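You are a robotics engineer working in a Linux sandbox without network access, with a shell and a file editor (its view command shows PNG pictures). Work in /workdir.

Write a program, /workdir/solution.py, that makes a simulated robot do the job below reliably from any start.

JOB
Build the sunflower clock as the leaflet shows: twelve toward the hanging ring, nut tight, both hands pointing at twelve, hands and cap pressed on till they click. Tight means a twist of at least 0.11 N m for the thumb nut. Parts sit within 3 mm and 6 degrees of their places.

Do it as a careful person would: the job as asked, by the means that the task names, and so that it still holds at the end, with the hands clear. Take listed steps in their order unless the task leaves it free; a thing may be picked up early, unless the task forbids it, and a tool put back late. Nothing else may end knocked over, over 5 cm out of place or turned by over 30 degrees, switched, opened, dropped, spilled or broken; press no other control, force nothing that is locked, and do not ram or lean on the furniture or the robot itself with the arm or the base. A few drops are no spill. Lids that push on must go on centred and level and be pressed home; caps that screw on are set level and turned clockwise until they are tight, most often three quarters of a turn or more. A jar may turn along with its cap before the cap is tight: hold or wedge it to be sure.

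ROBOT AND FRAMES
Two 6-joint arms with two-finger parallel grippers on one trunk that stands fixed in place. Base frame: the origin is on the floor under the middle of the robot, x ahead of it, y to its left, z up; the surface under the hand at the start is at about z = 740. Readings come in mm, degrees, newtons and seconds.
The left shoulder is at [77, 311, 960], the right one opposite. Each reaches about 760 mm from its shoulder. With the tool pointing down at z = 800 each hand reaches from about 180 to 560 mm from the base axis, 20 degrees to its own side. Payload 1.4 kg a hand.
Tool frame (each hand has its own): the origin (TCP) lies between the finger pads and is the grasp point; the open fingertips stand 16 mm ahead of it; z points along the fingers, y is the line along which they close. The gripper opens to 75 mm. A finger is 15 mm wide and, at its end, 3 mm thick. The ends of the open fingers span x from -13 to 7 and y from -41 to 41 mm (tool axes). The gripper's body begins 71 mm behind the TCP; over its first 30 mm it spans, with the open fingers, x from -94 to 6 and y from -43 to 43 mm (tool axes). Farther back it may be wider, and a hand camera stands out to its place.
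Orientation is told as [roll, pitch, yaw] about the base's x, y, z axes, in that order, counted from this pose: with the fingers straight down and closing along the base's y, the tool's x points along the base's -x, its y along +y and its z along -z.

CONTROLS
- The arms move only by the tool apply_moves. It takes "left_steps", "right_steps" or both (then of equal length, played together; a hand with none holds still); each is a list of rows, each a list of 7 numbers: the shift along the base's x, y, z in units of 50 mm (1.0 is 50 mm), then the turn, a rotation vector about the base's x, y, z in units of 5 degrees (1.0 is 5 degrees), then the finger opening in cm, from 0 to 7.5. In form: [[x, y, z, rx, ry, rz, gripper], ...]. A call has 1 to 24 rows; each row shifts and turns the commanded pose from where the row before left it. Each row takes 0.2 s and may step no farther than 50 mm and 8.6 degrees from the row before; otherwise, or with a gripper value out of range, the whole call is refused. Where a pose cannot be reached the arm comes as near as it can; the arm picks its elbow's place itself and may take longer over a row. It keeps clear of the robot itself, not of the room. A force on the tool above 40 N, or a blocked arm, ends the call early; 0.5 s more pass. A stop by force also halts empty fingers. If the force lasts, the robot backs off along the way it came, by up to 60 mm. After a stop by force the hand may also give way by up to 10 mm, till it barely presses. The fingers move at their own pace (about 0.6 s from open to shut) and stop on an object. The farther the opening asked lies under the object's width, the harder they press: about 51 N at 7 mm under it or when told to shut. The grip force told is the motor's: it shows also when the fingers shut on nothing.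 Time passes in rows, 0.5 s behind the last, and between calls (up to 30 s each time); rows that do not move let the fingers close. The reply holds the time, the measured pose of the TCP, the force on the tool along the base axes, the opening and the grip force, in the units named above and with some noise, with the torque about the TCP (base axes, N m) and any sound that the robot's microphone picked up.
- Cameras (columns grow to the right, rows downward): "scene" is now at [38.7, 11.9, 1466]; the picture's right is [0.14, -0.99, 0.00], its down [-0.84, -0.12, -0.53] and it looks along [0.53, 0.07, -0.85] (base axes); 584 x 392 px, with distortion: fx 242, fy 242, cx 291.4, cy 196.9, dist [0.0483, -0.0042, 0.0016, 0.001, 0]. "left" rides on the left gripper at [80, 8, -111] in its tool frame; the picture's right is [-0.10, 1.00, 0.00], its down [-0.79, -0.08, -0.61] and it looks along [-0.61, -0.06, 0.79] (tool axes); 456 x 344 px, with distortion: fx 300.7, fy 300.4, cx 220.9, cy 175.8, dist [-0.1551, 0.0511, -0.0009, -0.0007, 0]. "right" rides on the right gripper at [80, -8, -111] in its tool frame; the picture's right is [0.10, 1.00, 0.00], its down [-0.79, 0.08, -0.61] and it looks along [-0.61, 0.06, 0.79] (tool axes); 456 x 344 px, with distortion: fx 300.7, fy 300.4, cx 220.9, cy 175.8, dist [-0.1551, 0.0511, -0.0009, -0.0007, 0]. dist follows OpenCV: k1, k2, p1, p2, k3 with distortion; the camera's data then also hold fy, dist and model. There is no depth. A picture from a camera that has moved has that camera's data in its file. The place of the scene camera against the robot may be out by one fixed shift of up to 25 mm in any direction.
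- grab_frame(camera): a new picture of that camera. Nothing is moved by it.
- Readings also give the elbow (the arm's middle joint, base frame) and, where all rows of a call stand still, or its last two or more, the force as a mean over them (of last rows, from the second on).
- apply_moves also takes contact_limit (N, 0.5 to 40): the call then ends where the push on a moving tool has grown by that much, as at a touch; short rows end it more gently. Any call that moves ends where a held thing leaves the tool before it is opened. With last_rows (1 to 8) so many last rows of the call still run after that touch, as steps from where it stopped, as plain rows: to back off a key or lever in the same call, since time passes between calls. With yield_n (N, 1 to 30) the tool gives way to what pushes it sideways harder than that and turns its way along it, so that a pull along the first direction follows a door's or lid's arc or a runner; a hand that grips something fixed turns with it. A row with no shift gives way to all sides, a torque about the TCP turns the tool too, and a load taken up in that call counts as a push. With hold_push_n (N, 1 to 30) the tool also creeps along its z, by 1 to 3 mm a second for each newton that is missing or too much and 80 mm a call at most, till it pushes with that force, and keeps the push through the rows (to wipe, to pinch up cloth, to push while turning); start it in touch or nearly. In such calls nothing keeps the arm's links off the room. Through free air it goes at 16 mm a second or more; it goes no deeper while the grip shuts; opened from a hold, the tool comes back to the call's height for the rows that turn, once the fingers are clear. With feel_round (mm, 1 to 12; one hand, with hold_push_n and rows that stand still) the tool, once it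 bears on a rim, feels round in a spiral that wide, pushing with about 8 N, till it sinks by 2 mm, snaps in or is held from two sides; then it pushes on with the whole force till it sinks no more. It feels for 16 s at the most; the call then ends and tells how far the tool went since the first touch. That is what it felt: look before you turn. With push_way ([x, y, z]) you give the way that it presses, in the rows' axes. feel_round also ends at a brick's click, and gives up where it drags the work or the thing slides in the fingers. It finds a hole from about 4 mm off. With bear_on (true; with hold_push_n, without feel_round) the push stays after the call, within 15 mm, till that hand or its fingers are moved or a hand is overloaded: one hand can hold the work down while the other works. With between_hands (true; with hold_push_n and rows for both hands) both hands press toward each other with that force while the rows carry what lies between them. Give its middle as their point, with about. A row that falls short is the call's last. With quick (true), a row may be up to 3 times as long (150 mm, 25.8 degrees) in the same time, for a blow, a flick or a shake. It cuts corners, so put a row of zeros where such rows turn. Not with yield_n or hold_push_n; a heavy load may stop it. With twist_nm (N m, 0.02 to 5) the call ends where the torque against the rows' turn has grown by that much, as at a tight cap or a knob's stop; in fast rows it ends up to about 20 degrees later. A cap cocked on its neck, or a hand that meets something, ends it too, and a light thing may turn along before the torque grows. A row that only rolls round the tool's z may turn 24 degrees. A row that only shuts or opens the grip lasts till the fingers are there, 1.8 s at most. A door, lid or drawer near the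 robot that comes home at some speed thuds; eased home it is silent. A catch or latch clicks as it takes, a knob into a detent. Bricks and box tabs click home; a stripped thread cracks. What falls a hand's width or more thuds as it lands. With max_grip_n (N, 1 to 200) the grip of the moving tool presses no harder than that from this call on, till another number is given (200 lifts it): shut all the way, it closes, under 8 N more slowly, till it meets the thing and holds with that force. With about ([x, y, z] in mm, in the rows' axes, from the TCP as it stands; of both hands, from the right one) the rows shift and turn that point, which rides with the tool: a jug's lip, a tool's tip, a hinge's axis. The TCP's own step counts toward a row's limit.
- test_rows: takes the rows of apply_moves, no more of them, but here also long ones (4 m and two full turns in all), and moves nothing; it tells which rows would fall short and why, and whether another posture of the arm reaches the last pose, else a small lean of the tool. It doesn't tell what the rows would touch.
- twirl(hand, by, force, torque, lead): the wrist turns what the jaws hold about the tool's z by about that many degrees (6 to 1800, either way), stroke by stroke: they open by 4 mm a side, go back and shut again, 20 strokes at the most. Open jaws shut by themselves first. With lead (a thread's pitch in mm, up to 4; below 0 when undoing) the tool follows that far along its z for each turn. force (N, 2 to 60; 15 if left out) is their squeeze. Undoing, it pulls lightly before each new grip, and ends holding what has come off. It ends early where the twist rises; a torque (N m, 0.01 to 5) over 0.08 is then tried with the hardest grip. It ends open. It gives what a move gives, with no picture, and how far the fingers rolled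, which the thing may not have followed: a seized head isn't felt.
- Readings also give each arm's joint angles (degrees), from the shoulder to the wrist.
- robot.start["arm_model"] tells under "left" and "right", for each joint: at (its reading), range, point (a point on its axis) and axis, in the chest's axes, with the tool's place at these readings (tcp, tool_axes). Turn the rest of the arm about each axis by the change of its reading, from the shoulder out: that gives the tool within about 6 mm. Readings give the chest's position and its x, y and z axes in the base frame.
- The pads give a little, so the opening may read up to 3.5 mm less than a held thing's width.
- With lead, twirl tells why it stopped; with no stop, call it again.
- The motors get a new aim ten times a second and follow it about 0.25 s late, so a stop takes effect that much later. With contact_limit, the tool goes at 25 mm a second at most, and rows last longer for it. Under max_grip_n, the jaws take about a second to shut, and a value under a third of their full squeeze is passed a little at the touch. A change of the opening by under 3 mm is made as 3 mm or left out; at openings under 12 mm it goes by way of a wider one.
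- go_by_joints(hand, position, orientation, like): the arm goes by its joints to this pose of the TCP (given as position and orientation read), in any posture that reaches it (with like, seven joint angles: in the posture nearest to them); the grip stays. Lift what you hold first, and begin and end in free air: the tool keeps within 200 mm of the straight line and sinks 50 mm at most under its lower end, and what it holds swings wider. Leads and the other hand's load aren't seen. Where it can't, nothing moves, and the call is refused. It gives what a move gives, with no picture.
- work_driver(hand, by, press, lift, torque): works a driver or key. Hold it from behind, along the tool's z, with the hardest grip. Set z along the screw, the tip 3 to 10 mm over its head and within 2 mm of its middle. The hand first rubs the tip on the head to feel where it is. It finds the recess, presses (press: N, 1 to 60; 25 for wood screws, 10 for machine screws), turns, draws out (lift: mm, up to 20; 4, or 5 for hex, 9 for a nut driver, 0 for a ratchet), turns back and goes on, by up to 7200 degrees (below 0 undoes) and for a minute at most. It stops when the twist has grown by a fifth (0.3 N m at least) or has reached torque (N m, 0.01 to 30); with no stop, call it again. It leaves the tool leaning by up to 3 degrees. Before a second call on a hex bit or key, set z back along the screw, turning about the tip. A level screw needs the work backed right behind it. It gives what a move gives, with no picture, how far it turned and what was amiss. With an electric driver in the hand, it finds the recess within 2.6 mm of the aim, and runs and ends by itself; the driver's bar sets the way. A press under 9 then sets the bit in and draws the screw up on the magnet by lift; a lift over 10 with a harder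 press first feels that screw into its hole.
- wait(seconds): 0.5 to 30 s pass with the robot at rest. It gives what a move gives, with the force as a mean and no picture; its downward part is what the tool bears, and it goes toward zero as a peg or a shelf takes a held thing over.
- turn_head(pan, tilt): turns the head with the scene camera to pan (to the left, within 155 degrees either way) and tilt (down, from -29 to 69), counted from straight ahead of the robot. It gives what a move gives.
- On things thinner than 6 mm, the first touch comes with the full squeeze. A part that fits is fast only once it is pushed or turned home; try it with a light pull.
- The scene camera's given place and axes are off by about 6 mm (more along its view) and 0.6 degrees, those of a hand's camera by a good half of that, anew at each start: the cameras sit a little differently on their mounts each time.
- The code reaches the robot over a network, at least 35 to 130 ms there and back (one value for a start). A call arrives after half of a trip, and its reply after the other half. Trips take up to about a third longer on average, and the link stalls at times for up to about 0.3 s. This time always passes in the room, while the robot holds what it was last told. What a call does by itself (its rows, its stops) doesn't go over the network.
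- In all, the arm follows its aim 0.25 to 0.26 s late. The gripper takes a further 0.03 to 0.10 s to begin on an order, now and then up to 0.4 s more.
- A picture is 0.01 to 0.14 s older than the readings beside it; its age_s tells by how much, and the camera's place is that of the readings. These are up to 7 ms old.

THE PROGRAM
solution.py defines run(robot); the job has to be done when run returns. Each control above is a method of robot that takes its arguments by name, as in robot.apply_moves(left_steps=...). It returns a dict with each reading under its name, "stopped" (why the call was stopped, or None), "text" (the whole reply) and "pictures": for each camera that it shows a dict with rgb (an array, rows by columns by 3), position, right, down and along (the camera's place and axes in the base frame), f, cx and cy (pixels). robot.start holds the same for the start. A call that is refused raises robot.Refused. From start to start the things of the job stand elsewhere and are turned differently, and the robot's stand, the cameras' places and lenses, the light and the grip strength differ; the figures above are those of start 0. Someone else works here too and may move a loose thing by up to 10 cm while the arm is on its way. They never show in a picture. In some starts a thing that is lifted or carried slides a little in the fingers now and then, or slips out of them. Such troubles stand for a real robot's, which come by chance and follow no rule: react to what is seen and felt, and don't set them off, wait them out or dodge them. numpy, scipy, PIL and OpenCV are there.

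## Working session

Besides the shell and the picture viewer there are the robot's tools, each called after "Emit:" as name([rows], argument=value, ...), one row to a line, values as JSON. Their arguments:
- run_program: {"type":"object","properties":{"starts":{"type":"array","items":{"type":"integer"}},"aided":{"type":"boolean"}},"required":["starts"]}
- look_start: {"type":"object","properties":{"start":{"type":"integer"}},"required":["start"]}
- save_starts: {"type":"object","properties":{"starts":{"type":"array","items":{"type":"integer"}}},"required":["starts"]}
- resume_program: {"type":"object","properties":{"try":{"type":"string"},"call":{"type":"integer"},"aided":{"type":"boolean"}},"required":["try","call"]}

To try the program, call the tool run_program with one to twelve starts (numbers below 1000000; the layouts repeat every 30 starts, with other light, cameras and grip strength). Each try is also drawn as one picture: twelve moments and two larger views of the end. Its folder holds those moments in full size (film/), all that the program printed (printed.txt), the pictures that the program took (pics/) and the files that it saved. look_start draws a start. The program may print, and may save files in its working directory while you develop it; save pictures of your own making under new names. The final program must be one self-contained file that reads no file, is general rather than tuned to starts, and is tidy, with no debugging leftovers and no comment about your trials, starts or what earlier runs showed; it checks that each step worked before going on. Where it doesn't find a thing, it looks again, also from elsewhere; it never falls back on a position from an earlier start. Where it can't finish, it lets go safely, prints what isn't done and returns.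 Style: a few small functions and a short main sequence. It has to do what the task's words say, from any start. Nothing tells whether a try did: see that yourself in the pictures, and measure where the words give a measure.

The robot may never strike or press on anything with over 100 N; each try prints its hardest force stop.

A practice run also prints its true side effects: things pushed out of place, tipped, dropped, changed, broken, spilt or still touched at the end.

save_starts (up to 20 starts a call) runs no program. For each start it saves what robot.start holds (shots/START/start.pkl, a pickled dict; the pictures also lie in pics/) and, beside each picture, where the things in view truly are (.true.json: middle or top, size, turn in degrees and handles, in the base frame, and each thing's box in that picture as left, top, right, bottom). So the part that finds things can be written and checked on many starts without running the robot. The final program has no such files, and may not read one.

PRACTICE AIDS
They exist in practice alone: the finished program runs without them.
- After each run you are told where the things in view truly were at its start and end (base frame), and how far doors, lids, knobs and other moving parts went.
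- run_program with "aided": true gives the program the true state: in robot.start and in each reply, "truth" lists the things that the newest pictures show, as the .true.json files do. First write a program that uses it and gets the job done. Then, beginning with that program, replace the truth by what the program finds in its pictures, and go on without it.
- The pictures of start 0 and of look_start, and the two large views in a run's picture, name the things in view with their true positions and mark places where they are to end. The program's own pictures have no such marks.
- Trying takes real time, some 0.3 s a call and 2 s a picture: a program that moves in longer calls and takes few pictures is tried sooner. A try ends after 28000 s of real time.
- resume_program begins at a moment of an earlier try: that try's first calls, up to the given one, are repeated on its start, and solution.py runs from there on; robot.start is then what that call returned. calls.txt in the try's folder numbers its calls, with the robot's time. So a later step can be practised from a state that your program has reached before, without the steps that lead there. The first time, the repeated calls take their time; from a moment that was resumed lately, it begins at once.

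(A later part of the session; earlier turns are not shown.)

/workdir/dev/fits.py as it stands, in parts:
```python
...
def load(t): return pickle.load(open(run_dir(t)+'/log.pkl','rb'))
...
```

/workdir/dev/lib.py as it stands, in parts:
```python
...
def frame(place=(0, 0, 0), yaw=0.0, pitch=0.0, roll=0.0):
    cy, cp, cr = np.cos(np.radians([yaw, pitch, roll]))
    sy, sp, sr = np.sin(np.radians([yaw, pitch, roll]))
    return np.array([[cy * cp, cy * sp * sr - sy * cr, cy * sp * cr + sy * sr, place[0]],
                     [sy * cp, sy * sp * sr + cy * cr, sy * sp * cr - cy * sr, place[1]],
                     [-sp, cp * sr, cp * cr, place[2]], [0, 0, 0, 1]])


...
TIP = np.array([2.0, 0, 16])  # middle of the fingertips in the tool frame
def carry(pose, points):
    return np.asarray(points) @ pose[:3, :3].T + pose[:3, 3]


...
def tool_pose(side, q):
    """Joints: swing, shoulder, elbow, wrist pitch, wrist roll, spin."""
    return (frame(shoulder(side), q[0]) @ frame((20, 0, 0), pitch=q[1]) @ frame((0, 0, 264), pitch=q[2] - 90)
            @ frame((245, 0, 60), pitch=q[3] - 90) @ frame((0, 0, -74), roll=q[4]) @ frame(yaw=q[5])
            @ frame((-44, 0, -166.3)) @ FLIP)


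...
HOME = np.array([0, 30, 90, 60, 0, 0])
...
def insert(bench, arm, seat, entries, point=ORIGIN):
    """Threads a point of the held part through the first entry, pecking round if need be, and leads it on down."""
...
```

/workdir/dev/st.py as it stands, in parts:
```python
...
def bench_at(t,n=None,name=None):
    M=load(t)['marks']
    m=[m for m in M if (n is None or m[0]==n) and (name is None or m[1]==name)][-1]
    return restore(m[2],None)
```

```bash
cd /workdir; cat src/f_steps.py
```

```text
# ---------------------------------------------------------------- handling

HOVER, TRIES, TIGHT = 60, 8, 0.14
PECKS = [(0, 0), (0, 0), (1, 0), (-1, 0), (0, 1), (0, -1), (1.5, 1.5), (-1.5, -1.5), (1.5, -1.5), (-1.5, 1.5)]


def close_in(bench, thing, goal, aside=False):
    """Hovers over a thing and looks at it closely, till the plan for it holds good."""
    step = plan(bench, thing, goal, aside)
    for tries in range(4):
        pose, part, arm, tool = thing.pose, thing.part, step.arm, step.tool
        bench.use(arm)
        arm.opening = 75
        arm.travel(frame((*(pose - tool)[:2, 3], 15)) @ tool @ frame((0, 0, -HOVER)))
        bench.locate(arm, thing)
        if tries and thing.part is part and apart(pose, thing.pose) < 8:
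            thing.pose = pose
            return step
        step = plan(bench, thing, goal, aside)
        if step.arm is arm and abs(gap(tool, step.tool)).max() < 40:
            return step
    raise Missed(f"no grip on the {thing.part.name} was found")


def pick(bench, thing, arm, tool):
    """Grips a thing, with the fingertips down on what it lies on."""
    part, hold = thing.part, inv(thing.pose) @ tool
    arm.opening = part.width + 2 * ROOM
    arm.slide(raised(tool, 22))
    bench.sight(arm, thing)
    place = carry(thing.pose @ hold, TIP)
    arm.settle(TIP, place + (0, 0, 0 if part is BACK else 6))
    if part is not BACK:
        arm.touch_down()
    if (carry(arm.pose, TIP) - place)[2] > 6:
        raise Missed(f"the fingers did not get down beside the {part.name}")
    arm.set_opening(0)
    if not 11 < arm.width < part.width + 3:
        raise Missed(f"the {part.name} was not caught")
    arm.held, arm.hold = thing, inv(arm.pose) @ thing.pose


def let_go(arm, rise=30):
    if arm.held:
        arm.held.pose, arm.held = arm.pose @ arm.hold, None
    arm.set_opening(min(arm.width + 2 * ROOM, 75))
    arm.slide(raised(arm.pose, rise))


def lift(bench, thing, arm, tool):
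    pick(bench, thing, arm, tool)
    tips = carry(arm.pose, box((-2, 6), [0], [16]))
    guess = arm.pose @ arm.hold
    guess[2, 3] = tips[:, 2].min() - thing.part.hold[2]
    arm.hold = inv(arm.pose) @ guess
    bench.sight_hold(arm, (3, 3, 0.5, 0.5, 1, 10))
    arm.slide(raised(arm.pose, 15))


def set_down(arm, pose):
    tool = pose @ inv(arm.hold)
    arm.travel(raised(tool, 12))
    arm.slide(raised(tool, -6), 8, learn=False)
    let_go(arm)


def drag(thing, arm, start, end):
    """Shoves a thing along with the shut fingers, whose tips bear lightly on the ground."""
    arm.opening = 0
    arm.slide(raised(start, 25))
    arm.slide(raised(start, -6), 8, learn=False)
    arm.follow(arm.line(raised(start, -12), raised(end, -15), 10), learn=False)
    arm.slide(raised(arm.pose, 30))
    thing.pose = frame(0.7 * (end - start)[:3, 3] * (1, 1, 0)) @ level(thing.pose, carry(end, TIP)[2])


def fetch(bench, thing, goal, aside=False):
    """Takes a thing into a hand that can bring it to its goal, or else only moves it out of the way."""
    for _ in range(7):
        step = close_in(bench, thing, goal, aside)
        if step.kind == "drag":
            drag(thing, *step[:3])
            continue
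        lift(bench, thing, step.arm, step.tool)
        if step.kind == "set":
            return step.arm, inv(goal) @ step.target
        set_down(step.arm, step.target)
        thing.pose = level(thing.pose, thing.pose[2, 3])
        if aside:
            return None
    raise Missed(f"the {thing.part.name} can't be brought to its place")


def shift(bench, thing, goal):
    """Slides a thing to a goal without lifting it."""
    arm, tool, _, kind = close_in(bench, thing, goal)
    if kind != "set":
        raise Missed(f"the {thing.part.name} is out of reach")
    pick(bench, thing, arm, tool)
    aim = end = goal @ inv(arm.hold)
    for _ in range(3):
        arm.slide(aim, 15, learn=False)
        if apart(arm.pose, end) < 6:
            break
        aim = frame((end - arm.pose)[:3, 3] * (1, 1, 0)) @ aim
    arm.push(0)
    let_go(arm, HOVER)
    bench.sight_clock(arm)


def lower(bench, arm, seat, point, entry, tolerance):
    """Lowers the held part by eye, in small steps, and tells whether it got in at a height over its seat."""
    waits = 6
    for _ in range(30):
        bench.sight_clock(arm)
        goal, pose = bench.clock.pose @ seat, arm.pose @ arm.hold
        miss, turn = carry(goal, point) - carry(pose, point), wrap(heading(goal) - heading(pose))
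        clear, turn = -miss[2] - entry, turn * (abs(turn) > 0.8 and len(arm.held.part.turns) > 1)
        if norm(miss[:2]) > 20:
            raise Missed("the clock has moved")
        if clear < -2.5 or arm.bears:
            return clear < -2.5
        drop = np.clip(clear * 0.6, 2, 10)
        if clear < 2.5 and waits and (norm(miss[:2]) > tolerance or turn):
            waits, drop = waits - 1, 0
        arm.edge(carry(arm.hold, point), np.r_[miss[:2], -drop], turn)
    return False


def over(bench, arm, seat, height):
    """The tool's pose with the held part at a height over its seat."""
    entry = arm.held.part.entries[-1][0]
    return arm.above(raised(bench.clock.pose @ seat, entry) @ inv(arm.hold), height - entry, arm.hold[:3, 3])


def approach(bench, arm, seat):
    """Brings the held part over its seat, and looks at both."""
    arm.travel(over(bench, arm, seat, arm.held.part.entries[0][0] + 22))
    bench.sight_hold(arm)
    bench.locate(arm, bench.clock)
    arm.slide(over(bench, arm, seat, arm.held.part.entries[0][0] + 12))


def insert(bench, arm, seat, entries, point=ORIGIN):
    """Threads a point of the held part through the first entry, pecking round if need be, and leads it on down."""
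    for peck in PECKS:
        if lower(bench, arm, seat @ frame((*peck, 0)), point, *entries[0]):
            for entry in entries[1:]:
                lower(bench, arm, seat, point, *entry)
            return
        arm.slide(over(bench, arm, seat, entries[0][0] + 5))
    raise Missed(f"the {arm.held.part.name} did not go in")


def is_seated(bench, arm, thing, seat):
    """Whether a hand's camera sees a part at its seat on the clock."""
    view, goal = arm.look(bench.things(but=thing)), bench.clock.pose @ seat
    pose, share = fit_round(view, thing.part.shape, goal, (5, 5, 2, 3, 3, 5))
    miss = gap(goal, toward_twelve(view, pose)[0] if thing.part is FACE else pose)
    least = 0.2 if thing.part is NUT else 0.4  # brass may glare
    return share > least and norm(miss[:3] + (0.7 * (thing.part is PETAL), 0, 0)) < 2.6 and norm(miss[3:]) < 5


def mount(bench, arm, seat):
    """Lets go of the held part on its seat. One that only lies there gets a second look."""
    thing = arm.held
    let_go(arm, 45)
    if thing.part is PETAL or thing.part is FACE:
        bench.sight_clock(arm)
        if not is_seated(bench, arm, thing, seat):
            raise Missed(f"the {thing.part.name} does not sit right")
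    bench.loose.remove(thing)
    thing.pose = seat
    bench.mounted.append(thing)


def strays(bench):
    """Looks at the clock with one hand after the other, and tells which parts are not at their seats."""
    doubtful = [thing for thing in bench.mounted if thing.part is not NUT]
    for arm in bench.arms:
        if doubtful:
            bench.face_clock(arm, 150, 940, 0, -12)
            bench.sight_clock(arm)
            doubtful = [thing for thing in doubtful if not is_seated(bench, arm, thing, thing.pose)]
    return doubtful


def stroke(bench, arm, start, end, height):
    """Turns the hand round the clock's axis at a height over the nut's seat; at 0 it faces away from the shoulder."""
    middle = carry(bench.clock.pose @ NUT_SEAT, (0, 0, height))
    turns = np.linspace(start, end, int(abs(end - start) / 8.1) + 2)[1:] + bearing(middle - shoulder(arm.side))
    arm.follow([arm.joints_at(frame(middle, turn) @ grip(NUT, 0, -10)) for turn in turns], learn=False)


def free_hand(bench, arm):
    """Puts back what a hand holds, and forgets the place of what it has lost."""
    thing = arm.held
    if thing in bench.loose and arm.width > 5:
        arm.slide(raised(arm.pose, max(CRUISE - arm.pose[2, 3], 5)), 10)
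        set_down(arm, thing.pose)
    elif thing in bench.loose:
        bench.loose.remove(thing)
    let_go(arm, np.clip(CRUISE - arm.pose[2, 3], 5, 45))


def attempt(bench, step, *details):
    """Tries a step till it works; after each miss it clears up, and prefers another grip."""
    earlier = len(bench.failed_ways)
    for tries in range(TRIES):
        try:
            if tries:
                for arm in bench.arms:
                    free_hand(bench, arm)
                if bench.clock.pose is not None and any(map(bench.missing, LOOSE)):
                    bench.gather()
            result = step(bench, *details)
            del bench.failed_ways[earlier:]
            return result
        except Missed as trouble:
            print(f"Missed: {trouble}.")
            bench.failed_ways.append(bench.way)
    raise Missed(f"gave up after {TRIES} tries")


# ---------------------------------------------------------------- the steps

def free_slot(bench, petal, clock):
    """The next free slot for the hand nearest to a petal: each hand works round its own side toward the robot."""
    side = SIDES[bench.nearest_arm(petal).side]

    def merit(slot):
        room = min(apart(bench.clock.pose @ slot, pose) for _, pose in bench.things(but=petal))
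        return min(room, 40), -(side * (heading(clock @ slot) + 45) % 360)

    return max((slot for slot in SLOTS if all(thing.pose is not slot for thing in bench.mounted)), key=merit)


def centre_clock(bench):
    """Brings the clock back to where both hands reach it."""
    goal = frame(bench.work_spot, 45 * round(heading(bench.clock.pose) / 45))
    way = np.linspace(bench.clock.pose[:2, 3], goal[:2, 3], 6)
    if apart(bench.clock.pose, goal) < 18:
        return
    for thing in bench.loose:
        distances = norm(carry(thing.pose, thing.part.shape.points)[:, None, :2] - way, axis=2).min(0)
        room = 150 if thing.pose[0, 3] > 280 else 250  # near the stand, the hand has to lean toward the clock
        if distances[-1] < room or distances.min() < 100:
            place = goal @ free_slot(bench, thing, goal) if thing.part is PETAL else raised(goal, 10)
            fetch(bench, thing, place, aside=True)
    for _ in range(3):
        if apart(bench.clock.pose, goal) > 10:
            shift(bench, bench.clock, goal)


def set_petal(bench):
    def rank(thing):
        distance = apart(thing.pose, bench.clock.pose)
        side = bench.nearest_arm(thing).side
        return distance > 150, side == "left", apart(thing.pose, frame(shoulder(side)))

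    centre_clock(bench)
    petal = min(bench.find(PETAL), key=rank)
    slot = free_slot(bench, petal, bench.clock.pose)
    arm, _ = fetch(bench, petal, bench.clock.pose @ slot)
    approach(bench, arm, slot)
    insert(bench, arm, slot, PETAL.entries, np.array([-37.0, 0, 0]))
    mount(bench, arm, slot)


def set_petals(bench):
    """Sets petals till all eight are seen in their slots."""
    for _ in range(3):
        while not bench.is_on(PETAL):
            attempt(bench, set_petal)
        for petal in attempt(bench, strays):
            bench.mounted.remove(petal)
            bench.loose.append(Thing(PETAL, bench.clock.pose @ petal.pose))
        if bench.is_on(PETAL):
            return
    raise Missed("the petals do not stay in their slots")


def slip_over(bench, arm, seat):
    """Lowers the held face over the pin, which it hides, and tells whether it went down."""
    arm.slide(over(bench, arm, seat, 70))
    for height in (62, 52, 42, 32, 25):
        arm.settle(arm.hold[:3, 3], carry(bench.clock.pose @ seat, (0, 0, height)), 1.5)
        if arm.bears:
            return False
    return True


def set_face(bench):
    """The face hides the clock till it is well down, so the hand looks at the pin before it fetches the face."""
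    face = bench.find(FACE)[0]
    if bench.failed_ways:  # a face that fell may have knocked petals out
        if apart(face.pose, bench.clock.pose) < 200:
            fetch(bench, face, bench.clock.pose @ FACE_SEAT, aside=True)
        set_petals(bench)
    arm = bench.nearest_arm(face)
    bench.face_clock(arm, 0, STAR + 80, 0, -10)
    bench.locate(arm, bench.clock)
    arm, _ = fetch(bench, face, bench.clock.pose @ FACE_SEAT)
    arm.travel(over(bench, arm, FACE_SEAT, 78))
    bench.sight_hold(arm)
    if not any(slip_over(bench, arm, FACE_SEAT @ frame(3 * np.r_[peck, 0])) for peck in PECKS[1:]):
        raise Missed("the face did not go over the pin")
    insert(bench, arm, FACE_SEAT, FACE.entries[1:])
    arm.slide(raised(arm.pose, (over(bench, arm, FACE_SEAT, -3) - arm.pose)[2, 3]), 6, learn=False)
    mount(bench, arm, FACE_SEAT)


def set_nut(bench):
    arm, turn = fetch(bench, bench.find(NUT)[0], bench.clock.pose @ NUT_SEAT)
    seat = NUT_SEAT @ turn
    approach(bench, arm, seat)
    insert(bench, arm, seat, NUT.entries)
    mount(bench, arm, NUT_SEAT)


def tuck_in_petals(bench):
    """Slides petals that have crept out from under the face back against the hub, before the nut clamps them."""
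    for _ in range(3):
        petals = [thing for thing in strays(bench) if thing.part is PETAL]
        if not petals:
            return
        slot = bench.clock.pose @ petals[0].pose
        bench.mounted.remove(petals[0])
        try:
            shift(bench, Thing(PETAL, slot), slot @ frame((-10, 0, 0)))
        finally:
            bench.mounted.insert(0, petals[0])


def grip_nut(bench, arm):
    """Shuts the fingers on the nut, with their tips clear of the face's collar under it."""
    seat = bench.clock.pose @ NUT_SEAT
    for _ in range(6):
        arm.settle(TIP, carry(seat, (0, 0, 2.5)), 2)
        if carry(inv(seat) @ arm.pose, TIP)[2] > 1:
            arm.set_opening(22)
            if 24 < arm.width < 31:
                return
            arm.set_opening(46)
        arm.slide(raised(arm.pose, 6))
    bench.mounted.pop()
    raise Missed("the nut is not on the pin")


def tighten_nut(bench, arm):
    """Turns the nut clockwise, stroke by stroke, till the twist is well over that of the empty hand.

    Fingertips that sink onto the face feel a little twist too, so a small one counts only right after a fresh grip.
    """
    idle, turn, middle = [], -90, (bench.clock.pose @ NUT_SEAT)[:3, 3]
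    start = frame(middle, bearing(middle - shoulder(arm.side)) + turn) @ grip(NUT, 0, -10)
    bench.use(arm)
    arm.opening = 46
    arm.travel(raised(start, 52))
    bench.locate(arm, bench.clock)
    arm.slide(raised(start, 10), 10)
    for _ in range(30):
        stroke(bench, arm, turn, 100, 6)
        idle.append(-arm.twist)
        arm.renew_aim()
        bench.sight_clock(arm)
        grip_nut(bench, arm)
        turn, twists = 100, []
        while turn > -70 and max(twists, default=0) < TIGHT:
            step = 32 if twists and twists[-1] < TIGHT / 2 else 16
            stroke(bench, arm, turn, turn - step, -3)
            turn -= step
            twists.append(arm.twist - np.median(idle))
        if twists[0] > TIGHT or twists[-1] > 2 * TIGHT:
            return let_go(arm, 45)
        arm.set_opening(46)
    raise Missed("the nut did not get tight")


def screw_on_nut(bench):
    if not bench.is_on(NUT):
        set_nut(bench)
        tuck_in_petals(bench)
    arm = bench.nearest_arm(bench.clock)
    tighten_nut(bench, arm)
    bench.locate(arm, bench.clock)
    if not is_seated(bench, arm, bench.mounted[-1], NUT_SEAT):
        raise Missed("the nut is not down on the face")


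def press_on(bench, part, seat):
    """Sets a hand or the cap on the pin, and presses it till it clicks."""
    arm, turn = fetch(bench, bench.find(part)[0], bench.clock.pose @ seat)
    seat = seat @ turn
    approach(bench, arm, seat)
    arm.clicked = False
    insert(bench, arm, seat, part.entries)
    with contextlib.suppress(Missed):
        for force in (4, 8, 12, 16, 20, 24):
            if not arm.clicked:
                arm.push(force)
        if not arm.clicked:
            arm.press(30)
        arm.push(0)
    if not arm.clicked:
        raise Missed(f"the {part.name} did not click")
    mount(bench, arm, seat)


def run(robot):
    bench = Bench(robot)
    try:
        attempt(bench, Bench.calibrate)
        set_petals(bench)
        attempt(bench, Bench.find_clock)
        attempt(bench, set_face)
        attempt(bench, screw_on_nut)
        for part, seat in ((HOUR, HOUR_SEAT), (MINUTE, MINUTE_SEAT), (CAP, CAP_SEAT)):
            attempt(bench, press_on, part, seat)
        if wrong := attempt(bench, strays):
            raise Missed("not seen in place: " + ", ".join(thing.part.name for thing in wrong))
        print("The clock is built.")
    except Missed as trouble:
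        print(f"Not done: {trouble}. On the clock: {[thing.part.name for thing in bench.mounted]}.")
    for arm in bench.arms:
        with contextlib.suppress(Missed):
            free_hand(bench, arm)
            arm.park()
```

```bash
cd /workdir; ls runs/046_start156/pics | grep png | awk -F_ '$1>=558 && $1<=582' | tr '\n' ' '; sed -n '560,582p' runs/046_start156/calls.txt | cut -c1-250; cat src/a_geometry.py
```

```text
559_left.png 561_left.png 563_left.png 565_left.png 567_left.png 569_left.png 571_left.png 573_left.png 575_left.png 578_left.png 580_left.png 582_left.png 560 630.1 s go_by_joints
561 630.2 s grab_frame
562 632.6 s apply_moves
563 632.7 s grab_frame
564 633.8 s apply_moves
565 634.8 s apply_moves
566 635.8 s apply_moves
567 636.8 s apply_moves
568 637.8 s apply_moves
569 638.8 s apply_moves
570 639.8 s apply_moves
571 640.8 s apply_moves
572 641.8 s apply_moves
573 643.3 s apply_moves
574 644.5 s apply_moves
575 646.5 s apply_moves
576 647.7 s apply_moves
577 648.9 s apply_moves
578 651.7 s apply_moves
579 652.5 s go_by_joints
580 652.6 s grab_frame
581 656.1 s apply_moves
582 657.9 s apply_moves
"""Builds the sunflower clock: petals, face, thumb nut, hour hand, minute hand, cap.

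Lengths are in mm and angles in degrees; a pose is a 4 x 4 matrix in the base frame.
"""
import contextlib
import functools
import itertools
from collections import namedtuple
from operator import itemgetter

import cv2
import numpy as np
from numpy.linalg import inv, norm
from scipy.ndimage import gaussian_filter1d
from scipy.spatial import ConvexHull
from scipy.spatial.transform import Rotation

TABLE, BOARD = 740.0, 749.0
SIDES = {"left": 1, "right": -1}
second = itemgetter(1)


class Missed(Exception):
    """A step did not work out as it should."""


# ---------------------------------------------------------------- poses and joints

def frame(place=(0, 0, 0), yaw=0.0, pitch=0.0, roll=0.0):
    cy, cp, cr = np.cos(np.radians([yaw, pitch, roll]))
    sy, sp, sr = np.sin(np.radians([yaw, pitch, roll]))
    return np.array([[cy * cp, cy * sp * sr - sy * cr, cy * sp * cr + sy * sr, place[0]],
                     [sy * cp, sy * sp * sr + cy * cr, sy * sp * cr - cy * sr, place[1]],
                     [-sp, cp * sr, cp * cr, place[2]], [0, 0, 0, 1]])


FLIP = frame(pitch=180)
TIP = np.array([2.0, 0, 16])  # middle of the fingertips in the tool frame


def carry(pose, points):
    return np.asarray(points) @ pose[:3, :3].T + pose[:3, 3]


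def raised(pose, height):
    return frame((0, 0, height)) @ pose


def level(pose, height):
    return frame((*pose[:2, 3], height), heading(pose))


def unit(vectors):
    return vectors / norm(vectors, axis=-1, keepdims=True)


def wrap(angle, period=360):
    return (angle + period / 2) % period - period / 2


def bearing(vector):
    return np.degrees(np.arctan2(vector[1], vector[0]))


def heading(pose):
    return bearing(pose[:2, 0])


def tilt(pose):
    return np.degrees(np.arccos(np.clip(pose[2, 2], -1, 1)))


def apart(a, b):
    return norm(a[:2, 3] - b[:2, 3])


def nudge(pose, change):
    """The pose shifted and turned (rotation vector) along its own axes."""
    step = frame(change[:3])
    step[:3, :3] = Rotation.from_rotvec(change[3:], degrees=True).as_matrix()
    return pose @ step


def gap(a, b):
    """The change that nudges pose a into pose b."""
    step = inv(a) @ b
    return np.r_[step[:3, 3], Rotation.from_matrix(step[:3, :3]).as_rotvec(degrees=True)]


def between(a, b, share):
    return nudge(a, share * gap(a, b))


def swung(pose, pivot, place):
    """The pose turned about a pivot till it lies in line with a place."""
    turn = frame(pivot)
    turn[:3, :3] = Rotation.align_vectors([place - pivot], [pose[:3, 3] - pivot])[0].as_matrix()
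    return turn @ frame(-pivot) @ pose


def shoulder(side):
    return np.array([60.0, 300 * SIDES[side], 960])


def tool_pose(side, q):
    """Joints: swing, shoulder, elbow, wrist pitch, wrist roll, spin."""
    return (frame(shoulder(side), q[0]) @ frame((20, 0, 0), pitch=q[1]) @ frame((0, 0, 264), pitch=q[2] - 90)
            @ frame((245, 0, 60), pitch=q[3] - 90) @ frame((0, 0, -74), roll=q[4]) @ frame(yaw=q[5])
            @ frame((-44, 0, -166.3)) @ FLIP)


def joints_for(side, pose):
    """The joints that give a tool pose. The arm is never quite stretched: it falls short instead."""
    wrist = carry(pose, (-44, 0, -166.3)) - shoulder(side)
    swing = bearing(wrist)
    turn = frame(yaw=-swing) @ pose @ FLIP
    pitch = np.arctan2(turn[0, 2], turn[2, 2])
    roll, spin = -np.arcsin(turn[1, 2]), np.arctan2(turn[1, 0], turn[1, 1])
    fore, up = np.hypot(245, 60), wrist[2] + 74 * np.cos(pitch)
    out = min(norm(wrist[:2]) - 20 + 74 * np.sin(pitch), np.sqrt(max(501 ** 2 - up ** 2, 0)))
    bend = np.arccos(np.clip((out ** 2 + up ** 2 - 264 ** 2 - fore ** 2) / (2 * 264 * fore), -1, 1))
    lift = np.arctan2(out, up) - np.arctan2(fore * np.sin(bend), 264 + fore * np.cos(bend))
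    elbow = bend + np.arctan2(60, 245)
    return np.r_[swing, np.degrees([lift, elbow, pitch - lift - elbow + np.pi, roll, spin])]


def joint_margin(q):
    """How many degrees the joint nearest to its limit has left."""
    return min(q[1] + 20, q[2] - 43, 160 - q[2], 85 - abs(q[3]), 80 - abs(q[4]), 112 - abs(q[5]))


def rates(function, at):
    """The Jacobian of a function."""
    base = function(at)
    return np.column_stack([(function(at + 1e-3 * e) - base) * 1e3 for e in np.eye(len(at))])
```

```bash
cd /workdir; cat src/d_arm.py; cat src/b_shapes.py
```

```text
# ---------------------------------------------------------------- moving

CRUISE = 885.0  # height of the tool between places
STIFFNESS = np.array([80, 80, 80, 20, 12, 12]) * 1000 * np.radians(1) ** 2  # N mm for one degree squared
FRICTION = np.array([[-0.5, -1.9, -1.1, -1.15, -0.75, -0.7], [0.5, 1.3, 1.1, 1.15, 0.75, 0.7]])
LIMITS = np.array([140, 110, 170, 85.5, 85, 116])
HOME = np.array([0, 30, 90, 60, 0, 0])


class Arm:
    """An arm whose readings are off by errors, and whose aim has to lead them against friction."""

    def __init__(self, robot, side):
        self.robot, self.side = robot, side
        self.errors, self.leads, self.clicked = np.zeros(9), FRICTION.copy(), False
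        self.read(robot.start)
        self.aim, self.opening = self.joints, 75.0
        self.held, self.hold, self.picture = None, None, None
        picture = robot.start["pictures"][side]
        self.gains = white_balance(picture)
        self.mount = self.told_mount = inv(self.pose) @ camera_pose(picture)

    @property
    def pose(self):
        return self.pose_at(self.joints, self.errors)

    @property
    def bears(self):
        """Whether the shoulder leans on something."""
        return (self.aim - self.joints)[1] > 2.3

    @property
    def twist(self):
        """The clockwise twist of the wrist in N m, friction included: the mean of what its motor and its lag tell."""
        return (self.torque - 0.175 * (self.aim - self.joints)[5]) / 2

    def offset(self, errors):
        """The errors are six joint angles and a shift; in the home posture the angles don't move the tool."""
        return errors[6:] + (tool_pose(self.side, HOME) - tool_pose(self.side, HOME + errors[:6]))[:3, 3]

    def pose_at(self, q, errors):
        """The tool's true pose at some joint readings."""
        return frame(self.offset(errors)) @ tool_pose(self.side, q + errors[:6])

    def joints_at(self, pose):
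        """The joint readings that bring the tool truly to a pose, or as near as is safe."""
        pose = tool_pose(self.side, np.clip(joints_for(self.side, pose), -LIMITS, LIMITS))
        q = joints_for(self.side, frame(-self.offset(self.errors)) @ pose)
        return np.clip(q - self.errors[:6], -LIMITS, LIMITS)

    def read(self, reply):
        s, side = SIDES[self.side], self.side
        a = reply[side + "_joint angles"]
        q = np.array([-s * a[0], a[1], a[3], a[4], s * (a[5] - 90), s * a[6]])
        miss = reply[side + "_position"] - tool_pose(side, q)[:3, 3]
        self.joints = q + np.linalg.pinv(rates(lambda x: tool_pose(side, x)[:3, 3], q)) @ miss
        self.angles, self.width, self.torque = a, reply[side + "_width"], reply[side + "_ft_torque"][2]
        self.listen(reply)

    def listen(self, reply):
        self.clicked |= "snap" in reply["text"] or "click" in reply["text"]
        return reply

    def check(self, reply):
        """Reads the reply to a move, which has to have run to its end."""
        self.read(reply)
        if reply["stopped"] or "now the measured one" in reply["text"]:
            self.aim = self.joints
            raise Missed(f"the {self.side} arm was stopped ({reply['stopped']})")

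    def play(self, aims, rest=1):
        """Sends the aim through a list of joint vectors, a row each where the step allows."""
        poses, rows = [tool_pose(self.side, q) for q in (self.aim, *aims, *[aims[-1]] * rest)], []
        for a, b in zip(poses, poses[1:]):
            shift, turn = b[:3, 3] - a[:3, 3], a[:3, :3] @ gap(a, b)[3:]
            count = int(max(norm(shift) / 49, norm(turn) / 8.5)) + 1
            rows += [[*(shift / count / 50), *(turn / count / 5), self.opening / 10]] * count
        self.aim, self.picture = aims[-1], None
        for first in range(0, len(rows), 24):
            self.check(self.robot.apply_moves(**{self.side + "_steps": np.array(rows[first:first + 24]).tolist()}))

    def renew_aim(self):
        """Tells the aim outright, since it drifts when it is told by steps."""
        pose = tool_pose(self.side, self.aim)
        turn = Rotation.from_matrix((pose @ FLIP)[:3, :3]).as_euler("xyz", degrees=True)
        with contextlib.suppress(self.robot.Refused):
            self.check(self.robot.go_by_joints(hand=self.side, position=pose[:3, 3].tolist(),
                                               orientation=turn.tolist(), like=self.angles))

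    def follow(self, path, rest=1, learn=True):
        """Takes the joints along a path, and learns how far each one lags."""
        aims, aim, last, run = [], self.aim, self.joints, np.zeros(6)
        for q in path:
            step = np.where(abs(q - last) > np.where((q - last) * run > 0, 0, 0.06), q - last, 0)
            run = np.where(step * run < 0, 0, run) + step
            aim = np.where(step != 0, q + np.where(step > 0, self.leads[1], self.leads[0]), aim)
            last = last + step
            aims.append(aim)
        self.play(aims, rest)
        if learn:
            lag = np.clip(self.aim - self.joints, FRICTION - 0.8, FRICTION + 0.8)
            self.leads += (run * [[-1], [1]] > 1) * (lag - self.leads) / 2

    def edge(self, point, shift, turn=0.0):
        """Shifts a point of the tool a little: sideways and round with the wrist, down with the shoulder."""
        def place(q):
            pose = self.pose_at(q, self.errors)
            return np.r_[carry(pose, point), wrap(heading(pose) - facing)]

        facing, step, lag = heading(self.pose), np.zeros(6), self.aim - self.joints
        slopes = rates(place, self.joints)
        step[1] = shift[2] * inv(slopes[:3, [1, 3, 4]])[0, 2]
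        step[3:] = np.linalg.solve(slopes[[0, 1, 3], 3:], (np.r_[shift, turn] - slopes @ step)[[0, 1, 3]])
        step[5] *= turn != 0
        step[3:5] = np.linalg.solve(slopes[:2, 3:5], shift[:2] - slopes[:2, [1, 5]] @ step[[1, 5]])
        lead = 0.7 * np.where(step > 0, self.leads[1], self.leads[0])
        lag = np.where((abs(step) > 0.04) & ((lead - lag) * step > 0), lead, lag)
        lag[3:] = np.clip(lag, *(1.3 * self.leads))[3:]
        lag[[0, 2]] = 0
        self.play([self.joints + lag + step], rest=1)

    def settle(self, point, place, tolerance=0.8):
        """Edges a point of the tool to a place near it, and no higher than it is."""
        for _ in range(5):
            miss = place - carry(self.pose, point)
            if self.bears or norm(miss[:2]) < tolerance and miss[2] > -2:
                return
            self.edge(point, np.r_[miss[:2], min(miss[2], 0)])

    def touch_down(self):
        """Lowers the fingertips till they bear on something."""
        for _ in range(5):
            if not self.bears:
                self.edge(TIP, np.array([0, 0, -5]))

    def push(self, force, rest=1):
        """Bears down with a force in newtons, without a sideways part."""
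        give = -force * rates(lambda q: tool_pose(self.side, q)[2:3, 3], self.joints)[0] / STIFFNESS
        end = self.joints + give + np.clip(give, *self.leads)
        self.play(np.linspace(self.aim, end, int(abs(end - self.aim).max() / 1.5) + 2)[1:], rest)

    def press(self, force):
        """Bears down by the arm's own control, which can press harder."""
        self.picture = None
        rows = [[0] * 6 + [self.opening / 10]] * 12
        self.read(self.robot.apply_moves(**{self.side + "_steps": rows}, hold_push_n=force, push_way=[0, 0, -1]))
        self.aim = self.joints
        self.renew_aim()

    def above(self, pose, height, point=TIP):
        """A pose from which shoulder and wrist alone lower a point of the tool straight down into another."""
        q, place = self.joints_at(pose), carry(pose, point) + (0, 0, height)
        for _ in range(3):
            slopes = rates(lambda x: carry(self.pose_at(x, self.errors), point), q)[:, [1, 3, 4]]
            q[[1, 3, 4]] += np.linalg.solve(slopes, place - carry(self.pose_at(q, self.errors), point))
        return self.pose_at(q, self.errors)

    def line(self, start, end, speed):
        """The joints along a straight way, which begins and ends slowly."""
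        change, swing = gap(start, end), abs(self.joints_at(end) - self.joints_at(start))[:3].max()
        count = int(max(norm(change[:3]) / speed, norm(change[3:]) / 6, swing * 6 / speed) * 1.5) + 2
        shares = np.sin(np.arange(1, count + 1) / count * np.pi / 2) ** 2
        return [self.joints_at(between(start, end, share)) for share in shares]

    def slide(self, pose, speed=20, **options):
        self.follow(self.line(self.pose, pose, speed), **options)

    def travel(self, pose):
        """Goes up, over at cruising height, and down to a pose."""
        over = [raised(end, max(0, CRUISE - end[2, 3])) for end in (self.pose, pose)]
        start, end = (joints_for(self.side, p) for p in over)
        count = int(max(apart(*over) / 40, abs(end - start).max() / 7)) + 1
        across = [tool_pose(self.side, q) for q in np.linspace(start, end, count + 1)[1:]]
        self.follow(self.line(self.pose, over[0], 40)
                    + [self.joints_at(raised(p, max(0, CRUISE - p[2, 3]))) for p in across]
                    + self.line(over[1], pose, 40), rest=0)
        self.renew_aim()

    def park(self):
        away = frame((270, 440 * SIDES[self.side], 1010), pitch=-15) @ FLIP
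        if apart(self.pose, away) > 25:
            self.travel(away)

    def set_opening(self, opening):
        self.opening = opening
        self.play([self.aim], rest=1)

    def look(self, things=()):
        self.picture = self.picture or self.listen(self.robot.grab_frame(camera=self.side))["pictures"][self.side]
        self.joints = joints_for(self.side, camera_pose(self.picture) @ inv(self.told_mount))
        own = [(fingers(round(self.width)), self.pose), (PALM, self.pose)]
        return View(self.picture, self.gains, self.pose @ self.mount, [*own, *things])

    def find_fingers(self):
        """Finds out how the camera sits, from where it sees the open fingers."""
        view = self.look()
        shape = view.things.pop(0)[0]
        seen, share = fit(view, shape, self.pose, (5, 5, 5, 0.3, 0.3, 0.3), (20, 12, 8, 5, 3, 2, 2))
        if share > 0.4:
            self.mount = inv(seen) @ view.pose


# ---------------------------------------------------------------- shapes of the parts

class Shape:
    """A body made of convex solids, each given as (colour, corner points)."""

    def __init__(self, solids, spacing=2.0):
        self.solids = solids
        self.colours = np.array([colour for colour, _ in solids])
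        self.points = np.vstack([points for _, points in solids])
        self.radius = norm(self.points, axis=1).max()
        hulls = [ConvexHull(points) for _, points in solids]
        planes = [np.unique(hull.equations.round(5), axis=0) for hull in hulls]
        self.first = np.cumsum([0] + [len(p) for p in planes[:-1]])
        self.planes = np.vstack(planes).astype(np.float32)
        self.marks = np.array([[*mark, k] for k, hull in enumerate(hulls) for mark in edge_marks(hull, spacing)])

    def cast(self, eye, rays):
        """Distance and colour of the first solid that each ray meets, in the shape's own axes."""
        normals = self.planes[:, :3]
        slope = rays.astype(np.float32) @ normals.T
        slope[slope == 0] = 1e-9
        reach = -(normals @ eye + self.planes[:, 3]).astype(np.float32) / slope
        enter = np.maximum.reduceat(np.where(slope < 0, reach, 0), self.first, axis=1)
        leave = np.minimum.reduceat(np.where(slope > 0, reach, np.inf), self.first, axis=1)
        enter[enter >= leave] = np.inf
        return enter.min(1), self.colours[enter.argmin(1)]


def edge_marks(hull, spacing):
    """Points along a solid's edges, each with the edge's direction and its two faces' normals."""
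    for i, neighbours in enumerate(hull.neighbors):
        for j in neighbours[neighbours > i]:
            one, other = hull.equations[[i, j], :3]
            if one @ other < 0.9999:
                a, b = hull.points[np.intersect1d(hull.simplices[i], hull.simplices[j])]
                count = max(1, round(norm(b - a) / spacing))
                for share in (np.arange(count) + 0.5) / count:
                    yield [*(a + share * (b - a)), *unit(b - a), *one, *other]


def slab(half_outline, low, high, yaw=0.0):
    """A prism whose outline is mirrored in its x axis."""
    corners = [(x, y * s, z) for x, y in half_outline for s in (1, -1) for z in (low, high)]
    return carry(frame(yaw=yaw), np.unique(corners, axis=0))


def box(*ranges):
    return np.array(list(itertools.product(*ranges)), float)


def lathe(*profile, sides=24):
    angles = np.arange(sides) * 2 * np.pi / sides
    return np.array([(r * np.cos(a), r * np.sin(a), z) for r, z in profile for a in angles])


def clock_hand(colour, blade, bore):
    return Shape([(colour, lathe((9, 0), (9, 8.5), (8.5, 9))), (colour, slab(blade, 0, 3)),
                  ("hole", lathe((bore, 8.9), (bore, 9.05), sides=12))], 1.5)


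@functools.cache
def fingers(opening):
    levels = [(16, -2, 0, 3.0), (-10.5, -27, 0.4, 7.5), (-55, -69, 22, 26)]
    solids = []
    for s in (1, -1):
        rings = [[(x, s * (opening / 2 + y), z) for x, y in ((far, inner), (6, inner), (6, outer), (far, inner + 1))]
                 for z, far, inner, outer in levels]
        solids += [("dark", np.array(rings[0] + rings[1])), ("dark", np.array(rings[1] + rings[2]))]
    return Shape(solids)


PALM = Shape([("palm", box((-94, 10), (-70, 70), (-110, -60)))], 50)
TRAY = Shape([("grey", box((-170, 170), (-420, 420), (TABLE - BOARD, 0)))], 8)
ROUND_TRAY = Shape([("leaflet", box((180, 400), (-235, 235), (0, 300))),
                    ("counter", box((-400, 400), (-900, -585), (0, 220)))], 500)
STAND = Shape([("stand", box((0, 172), (-700, 700), (0, 895)))], 500)

# The clock's origin is the middle of the star's top, with x toward the hanging ring.
STAR = BOARD + 24
RING = np.array([135.0, 0, -3])
SLOTS = [frame(yaw=22.5 + 45 * k) @ frame((85, 0, 0)) for k in range(8)]
FACE_SEAT, NUT_SEAT, HOUR_SEAT, MINUTE_SEAT, CAP_SEAT = (frame((0, 0, z)) for z in (10, 28, 38.7, 50, 59))
BACK_SHAPE = Shape(
    [("foot", lathe((87, -24), (87, -5.5), sides=32)), ("orange", lathe((98.1, -5.5), (98.1, 0), sides=48)),
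     ("green", np.vstack([slab([(33.15, 11.15)], 0, 7.35, 22.5 + 45 * k) for k in range(8)])),
     ("boss", box((-7.8, 7.8), (-7.8, 7.8), (7.35, 23))), ("metal", lathe((4.3, 23), (4.3, 38.7), sides=12)),
     ("metal", lathe((3, 38.7), (3, 50), sides=12)), ("metal", lathe((2, 50), (2, 66), sides=12))]
    + [("orange", slab([(125, 0), (113, 12.4), (102, 20.2), (90, 26.5)], -5.5, 0, 45 * k)) for k in range(8)]
    + [("green", slab([(34.9, 2.4), (59.15, 16.07)], 0, 7.35, 45 * k)) for k in range(8)], 2.5)
PETAL_SHAPE = Shape([
    ("yellow", slab([(-50, 9.85), (-21.6, 6.7)], 0, 10)),
    ("yellow", slab([(-21.6, 11.4), (-8.9, 19.5), (7.9, 22.4), (25.7, 18.4), (40.1, 9), (50, 0)], 0, 10))])
FACE_SHAPE = Shape([("brown", lathe((66, 0), (66, 5), sides=64)), ("brown", lathe((18, 5), (18, 18))),
                    ("hole", box((-8.4, 8.4), (-8.4, 8.4), (17.9, 18.05)))])
NUT_SHAPE = Shape([("brass", lathe((13.3, 0), (14, 0.7), (14, 8.3), (13.3, 9), sides=32)),
                   ("hole", lathe((5, 8.9), (5, 9.05), sides=16))])
HOUR_SHAPE = clock_hand("green", [(6, 2.9), (24.3, 6), (40, 0)], 3.2)
MINUTE_SHAPE = clock_hand("white", [(6, 3), (38, 4), (60, 0)], 2.2)
CAP_SHAPE = Shape([("red", lathe((7.4, 0), (7.5, 9.2), (4, 12)))], 1.5)
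LYING_CAP_SHAPE = Shape([("red", carry(frame((-6, 0, 7.5), pitch=90), CAP_SHAPE.points))], 1.5)

# yaws: the turns to look for; hold: where the fingertips go to grip it; turns: how the hand may stand to it;
# lean: how far the hand may lean as it sets it;
# entries: the heights over its seat at which it has to find its way in, each with the aim that this takes
Part = namedtuple("Part", "name shape colour yaws width hold turns lean entries upright", defaults=[True])
ALL_ROUND, SQUARE, ALONG, ORIGIN = range(0, 360, 15), (0, 90, 180, 270), (0, 180, 155, 205), np.zeros(3)
BACK = Part("clock back", BACK_SHAPE, "green", range(0, 45, 5), 21, (0, 0, 11), SQUARE, 45, [(0, 0)])
PETAL = Part("petal", PETAL_SHAPE, "yellow", ALL_ROUND, 45, (8, 0, 0), (180, 0), 30, [(7.35, 0.6), (2.5, 0.6)])
FACE = Part("face", FACE_SHAPE, "brown", [0], 36, (0, 0, 5), ALL_ROUND, 45, [(56, 2), (13, 0.5)])
NUT = Part("thumb nut", NUT_SHAPE, "brass", [0], 28, ORIGIN, [0], 20, [(38, 1.2), (11.7, 0.6)])
HOUR = Part("hour hand", HOUR_SHAPE, "green", ALL_ROUND, 18, ORIGIN, ALONG, 20, [(27.3, 0.6), (11.3, 0.4)])
MINUTE = Part("minute hand", MINUTE_SHAPE, "white", range(0, 360, 10), 18, ORIGIN, ALONG, 20, [(16, 0.4)])
CAP = Part("cap", CAP_SHAPE, "red", [0], 15, ORIGIN, [0], 20, [(7, 0.4)])
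CAP_ON_SIDE = CAP._replace(shape=LYING_CAP_SHAPE, turns=(0, 180), upright=False)
CAP_ON_TOP = CAP._replace(upright=False)
```

```bash
cd /workdir; python3 -c "
from PIL import Image
ns=[561,563,569,571,573,575,578,580]
ims=[Image.open(f'runs/046_start156/pics/{n}_left.png') for n in ns]
W,H=ims[0].size
m=Image.new('RGB',(W*4,H*2))
for i,im in enumerate(ims): m.paste(im,((i%4)*W,(i//4)*H))
m.save('/tmp/m.png')
"; sed -n '/^t: \|573/p' runs/046_start156/printed.txt | head -5; ls runs/046_start156
```

```text
calls.txt
film
film.png
log.pkl
pics
printed.txt
say.txt
solution.py
```

View /tmp/m.png

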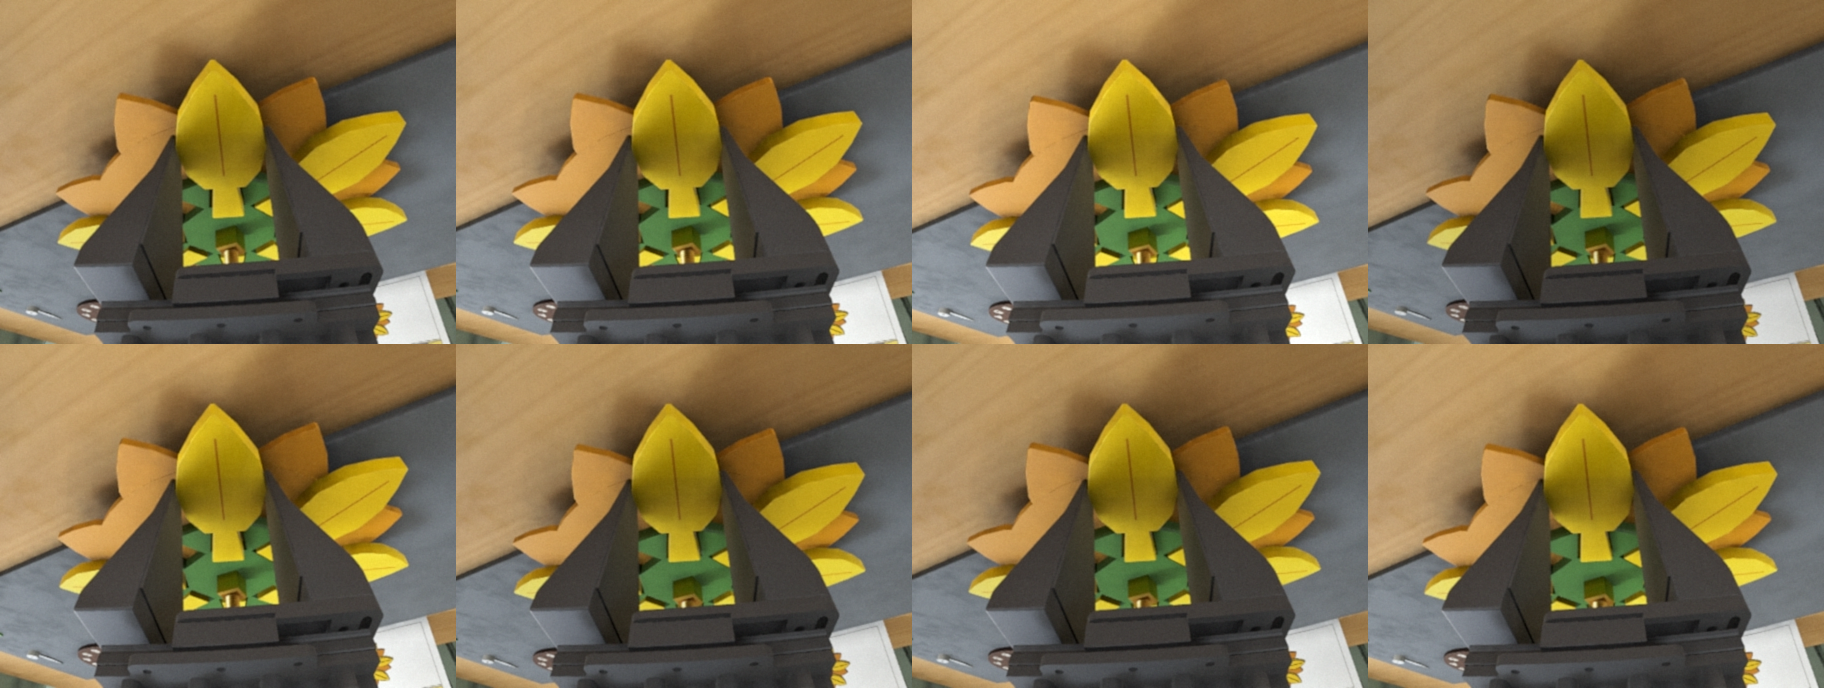

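```bash
cd /workdir; cat dev/st.py | head -50; ls runs/046_start156/pics | grep png | awk -F_ '$1>=583 && $1<=660' | tr '\n' ' '; grep -n "grab_frame" runs/046_start156/calls.txt | awk -F: '$1<=582' | wc -l;  ls runs/046_start156/pics | grep png | awk -F_ '$1>0' | head -$(grep -n "grab_frame" runs/046_start156/calls.txt | awk -F: '$1<=582' | wc -l) | tail -4
```

```text
import sys;sys.path.insert(0,'/workdir/dev')
from fits import *
def bench_at(t,n=None,name=None):
    M=load(t)['marks']
    m=[m for m in M if (n is None or m[0]==n) and (name is None or m[1]==name)][-1]
    return restore(m[2],None)
584_left.png 586_left.png 588_left.png 590_left.png 592_left.png 594_left.png 596_left.png 598_left.png 600_left.png 602_left.png 605_left.png 608_left.png 610_left.png 628_left.png 635_scene.png 638_left.png 641_left.png 644_left.png 649_right.png 652_right.png 655_right.png 196
605_left.png
608_left.png
610_left.png
628_left.png
```

```bash
cd /workdir; python3 -c "
from PIL import Image
ns=['608_left','610_left','628_left','635_scene']
ims=[Image.open(f'runs/046_start156/pics/{n}.png') for n in ns]
m=Image.new('RGB',(456*3+584,392))
for i,im in enumerate(ims): m.paste(im,(i*456,0))
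m.save('/tmp/m.png')
"; python3 - <<'E'
import pickle
L=pickle.load(open('/workdir/runs/046_start156/log.pkl','rb'))
print(L.keys())
for k,v in L.items():
    try: print(k,len(v))
    except: pass
E
```

```text
dict_keys(['log', 'fits', 'marks'])
log 803
fits 948
marks 121
```

View /tmp/m.png

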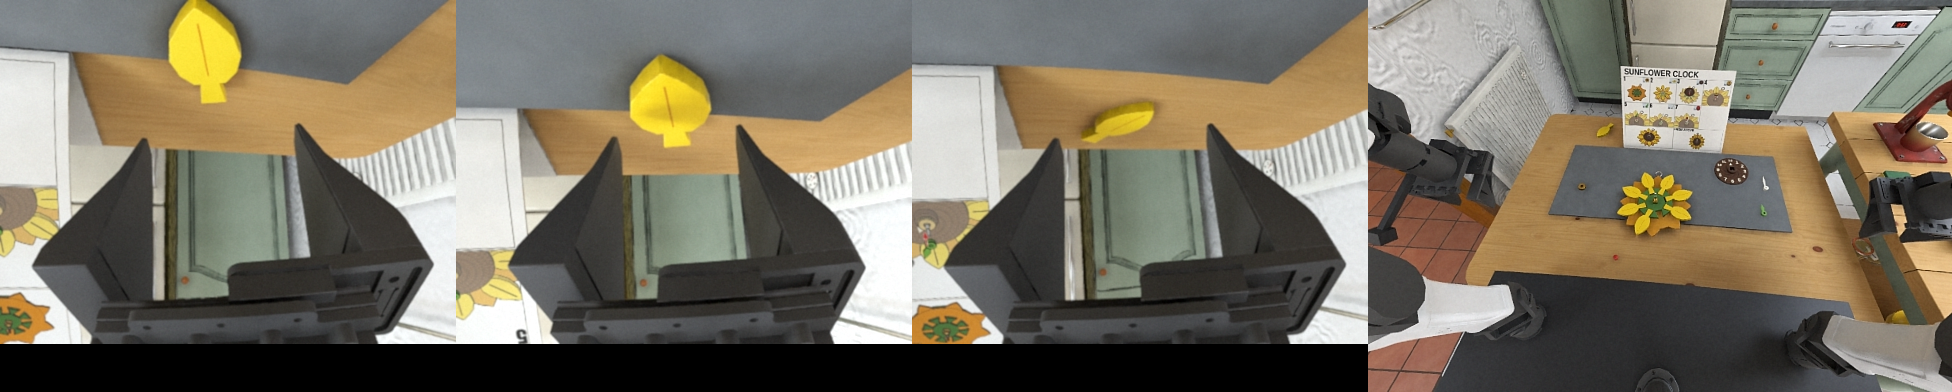

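```bash
cd /workdir/dev; sed -n 1,60p shim.py; python3 - <<'E'
import pickle
L=pickle.load(open('/workdir/runs/046_start156/log.pkl','rb'))['log']
print(type(L[570]), [k for k in (L[570].keys() if isinstance(L[570],dict) else range(len(L[570])))])
E
```

```text
# ---------------------------------------------------------------- development shim
import pickle, time, os, traceback, base64, zlib
np.set_printoptions(precision=1, suppress=True, linewidth=200)
LOG, FITS, MARKS = [], [], []
NOW = {"t": 0.0, "n": 0, "pic": 0, "truth": [], "bench": None, "loud": True}
ALL_PARTS = {p.name: p for p in (BACK, PETAL, FACE, NUT, HOUR, MINUTE, CAP)}
ALL_PARTS.update(side=CAP_ON_SIDE, top=CAP_ON_TOP)
part_key = lambda p: next(k for k, v in ALL_PARTS.items() if v is p)
RESUME = None
TRUE_NAMES = {"petal": "wooden petal", "face": "seed face", "cap": "end cap"}


def shape_name(shape):
    for k, v in globals().items():
        if v is shape:
            return k
    for w in range(-3, 80):
        if fingers(w) is shape:
            return f"fingers({w})"


class Spy:
    def __init__(self, robot):
        self.real, self.start, self.Refused = robot, robot.start, robot.Refused

    def __getattr__(self, name):
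        if name.startswith("__") or name == "real":

        def call(**kw):
            r = getattr(self.real, name)(**kw)
            NOW["n"] += 1
            NOW["t"] = r.get("t", NOW["t"])
            NOW["reply"] = r
            if r.get("pictures"):
                NOW["pic"] = NOW["n"]
                NOW["truth"] = r.get("truth", [])
            b = NOW["bench"]
            LOG.append((NOW["n"], name, kw, {k: v for k, v in r.items() if k != "pictures"},
                        b and [(a.aim.copy(), a.errors.copy()) for a in b.arms]))
            extra = [l for l in r["text"].split("\n") if l and not l.startswith(("left_", "right_", "chest", "head", "t:")) and "joints allow" not in l and "stops so far" not in l]
            if extra and name != "grab_frame":
                say("   >>", name, " | ".join(extra)[:300])
            return r
        return call


Arm.force = property(lambda arm: np.array(NOW["reply"].get(arm.side + "_wrist_force", [0, 0, 0])))


def say(*a):
    line = " ".join(str(x) for x in [f"[{NOW['n']} {NOW['t']:.0f}s]", *[round(float(x), 2) if isinstance(x, (float, np.floating)) else x for x in a]])
    with open("say.txt", "a") as f:
        f.write(line + "\n")


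def pp(P):
    return np.r_[P[:3, 3], heading(P)]
<class 'tuple'> [0, 1, 2, 3, 4]
```

```bash
cd /workdir/dev; python3 - <<'E'
import sys;sys.path.insert(0,'.')
from st import *
import numpy as np
np.set_printoptions(precision=1,suppress=True,linewidth=200)
L=pickle.load(open('/workdir/runs/046_start156/log.pkl','rb'))['log']
b=bench_at('046_start156',558,'lift') if False else None
for n,name,kw,r,st in L[561:581]:
    a=r['left_joint angles']; s=1
    q=np.array([-s * a[0], a[1], a[3], a[4], s * (a[5] - 90), s * a[6]])
    aim,err=st[0]
    P=tool_pose('left',q+err[:6]); P=frame(err[6:]+(tool_pose('left',HOME)-tool_pose('left',HOME+err[:6]))[:3,3])@P
    print(n,name,round(r['t'],1),'tip',carry(P,TIP),'w',r['left_width'],r['left_finger_force'],'F',r['left_wrist_force'],'q',q, [l for l in r['text'].split('\n') if 'sound' in l or 'micro' in l or 'left the' in l])
    if r.get('truth'): print('     ',[(t['name'],t.get('middle'),t.get('turn')) for t in r['truth'] if 'petal' in t['name']][:2])
E
```

```text
562 apply_moves 632.6 tip [692.6 301.9 775.5] w 59.4 0.1 F [-2.1, 0.5, 2.3] q [-2.3 68.3 47.6 26.3 13.4 21.1] []
      [('wooden petal', None, None), ('wooden petal', None, None)]Traceback (most recent call last):
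  File "<stdin>", line 8, in <module>
KeyError: 'left_joint angles'
```

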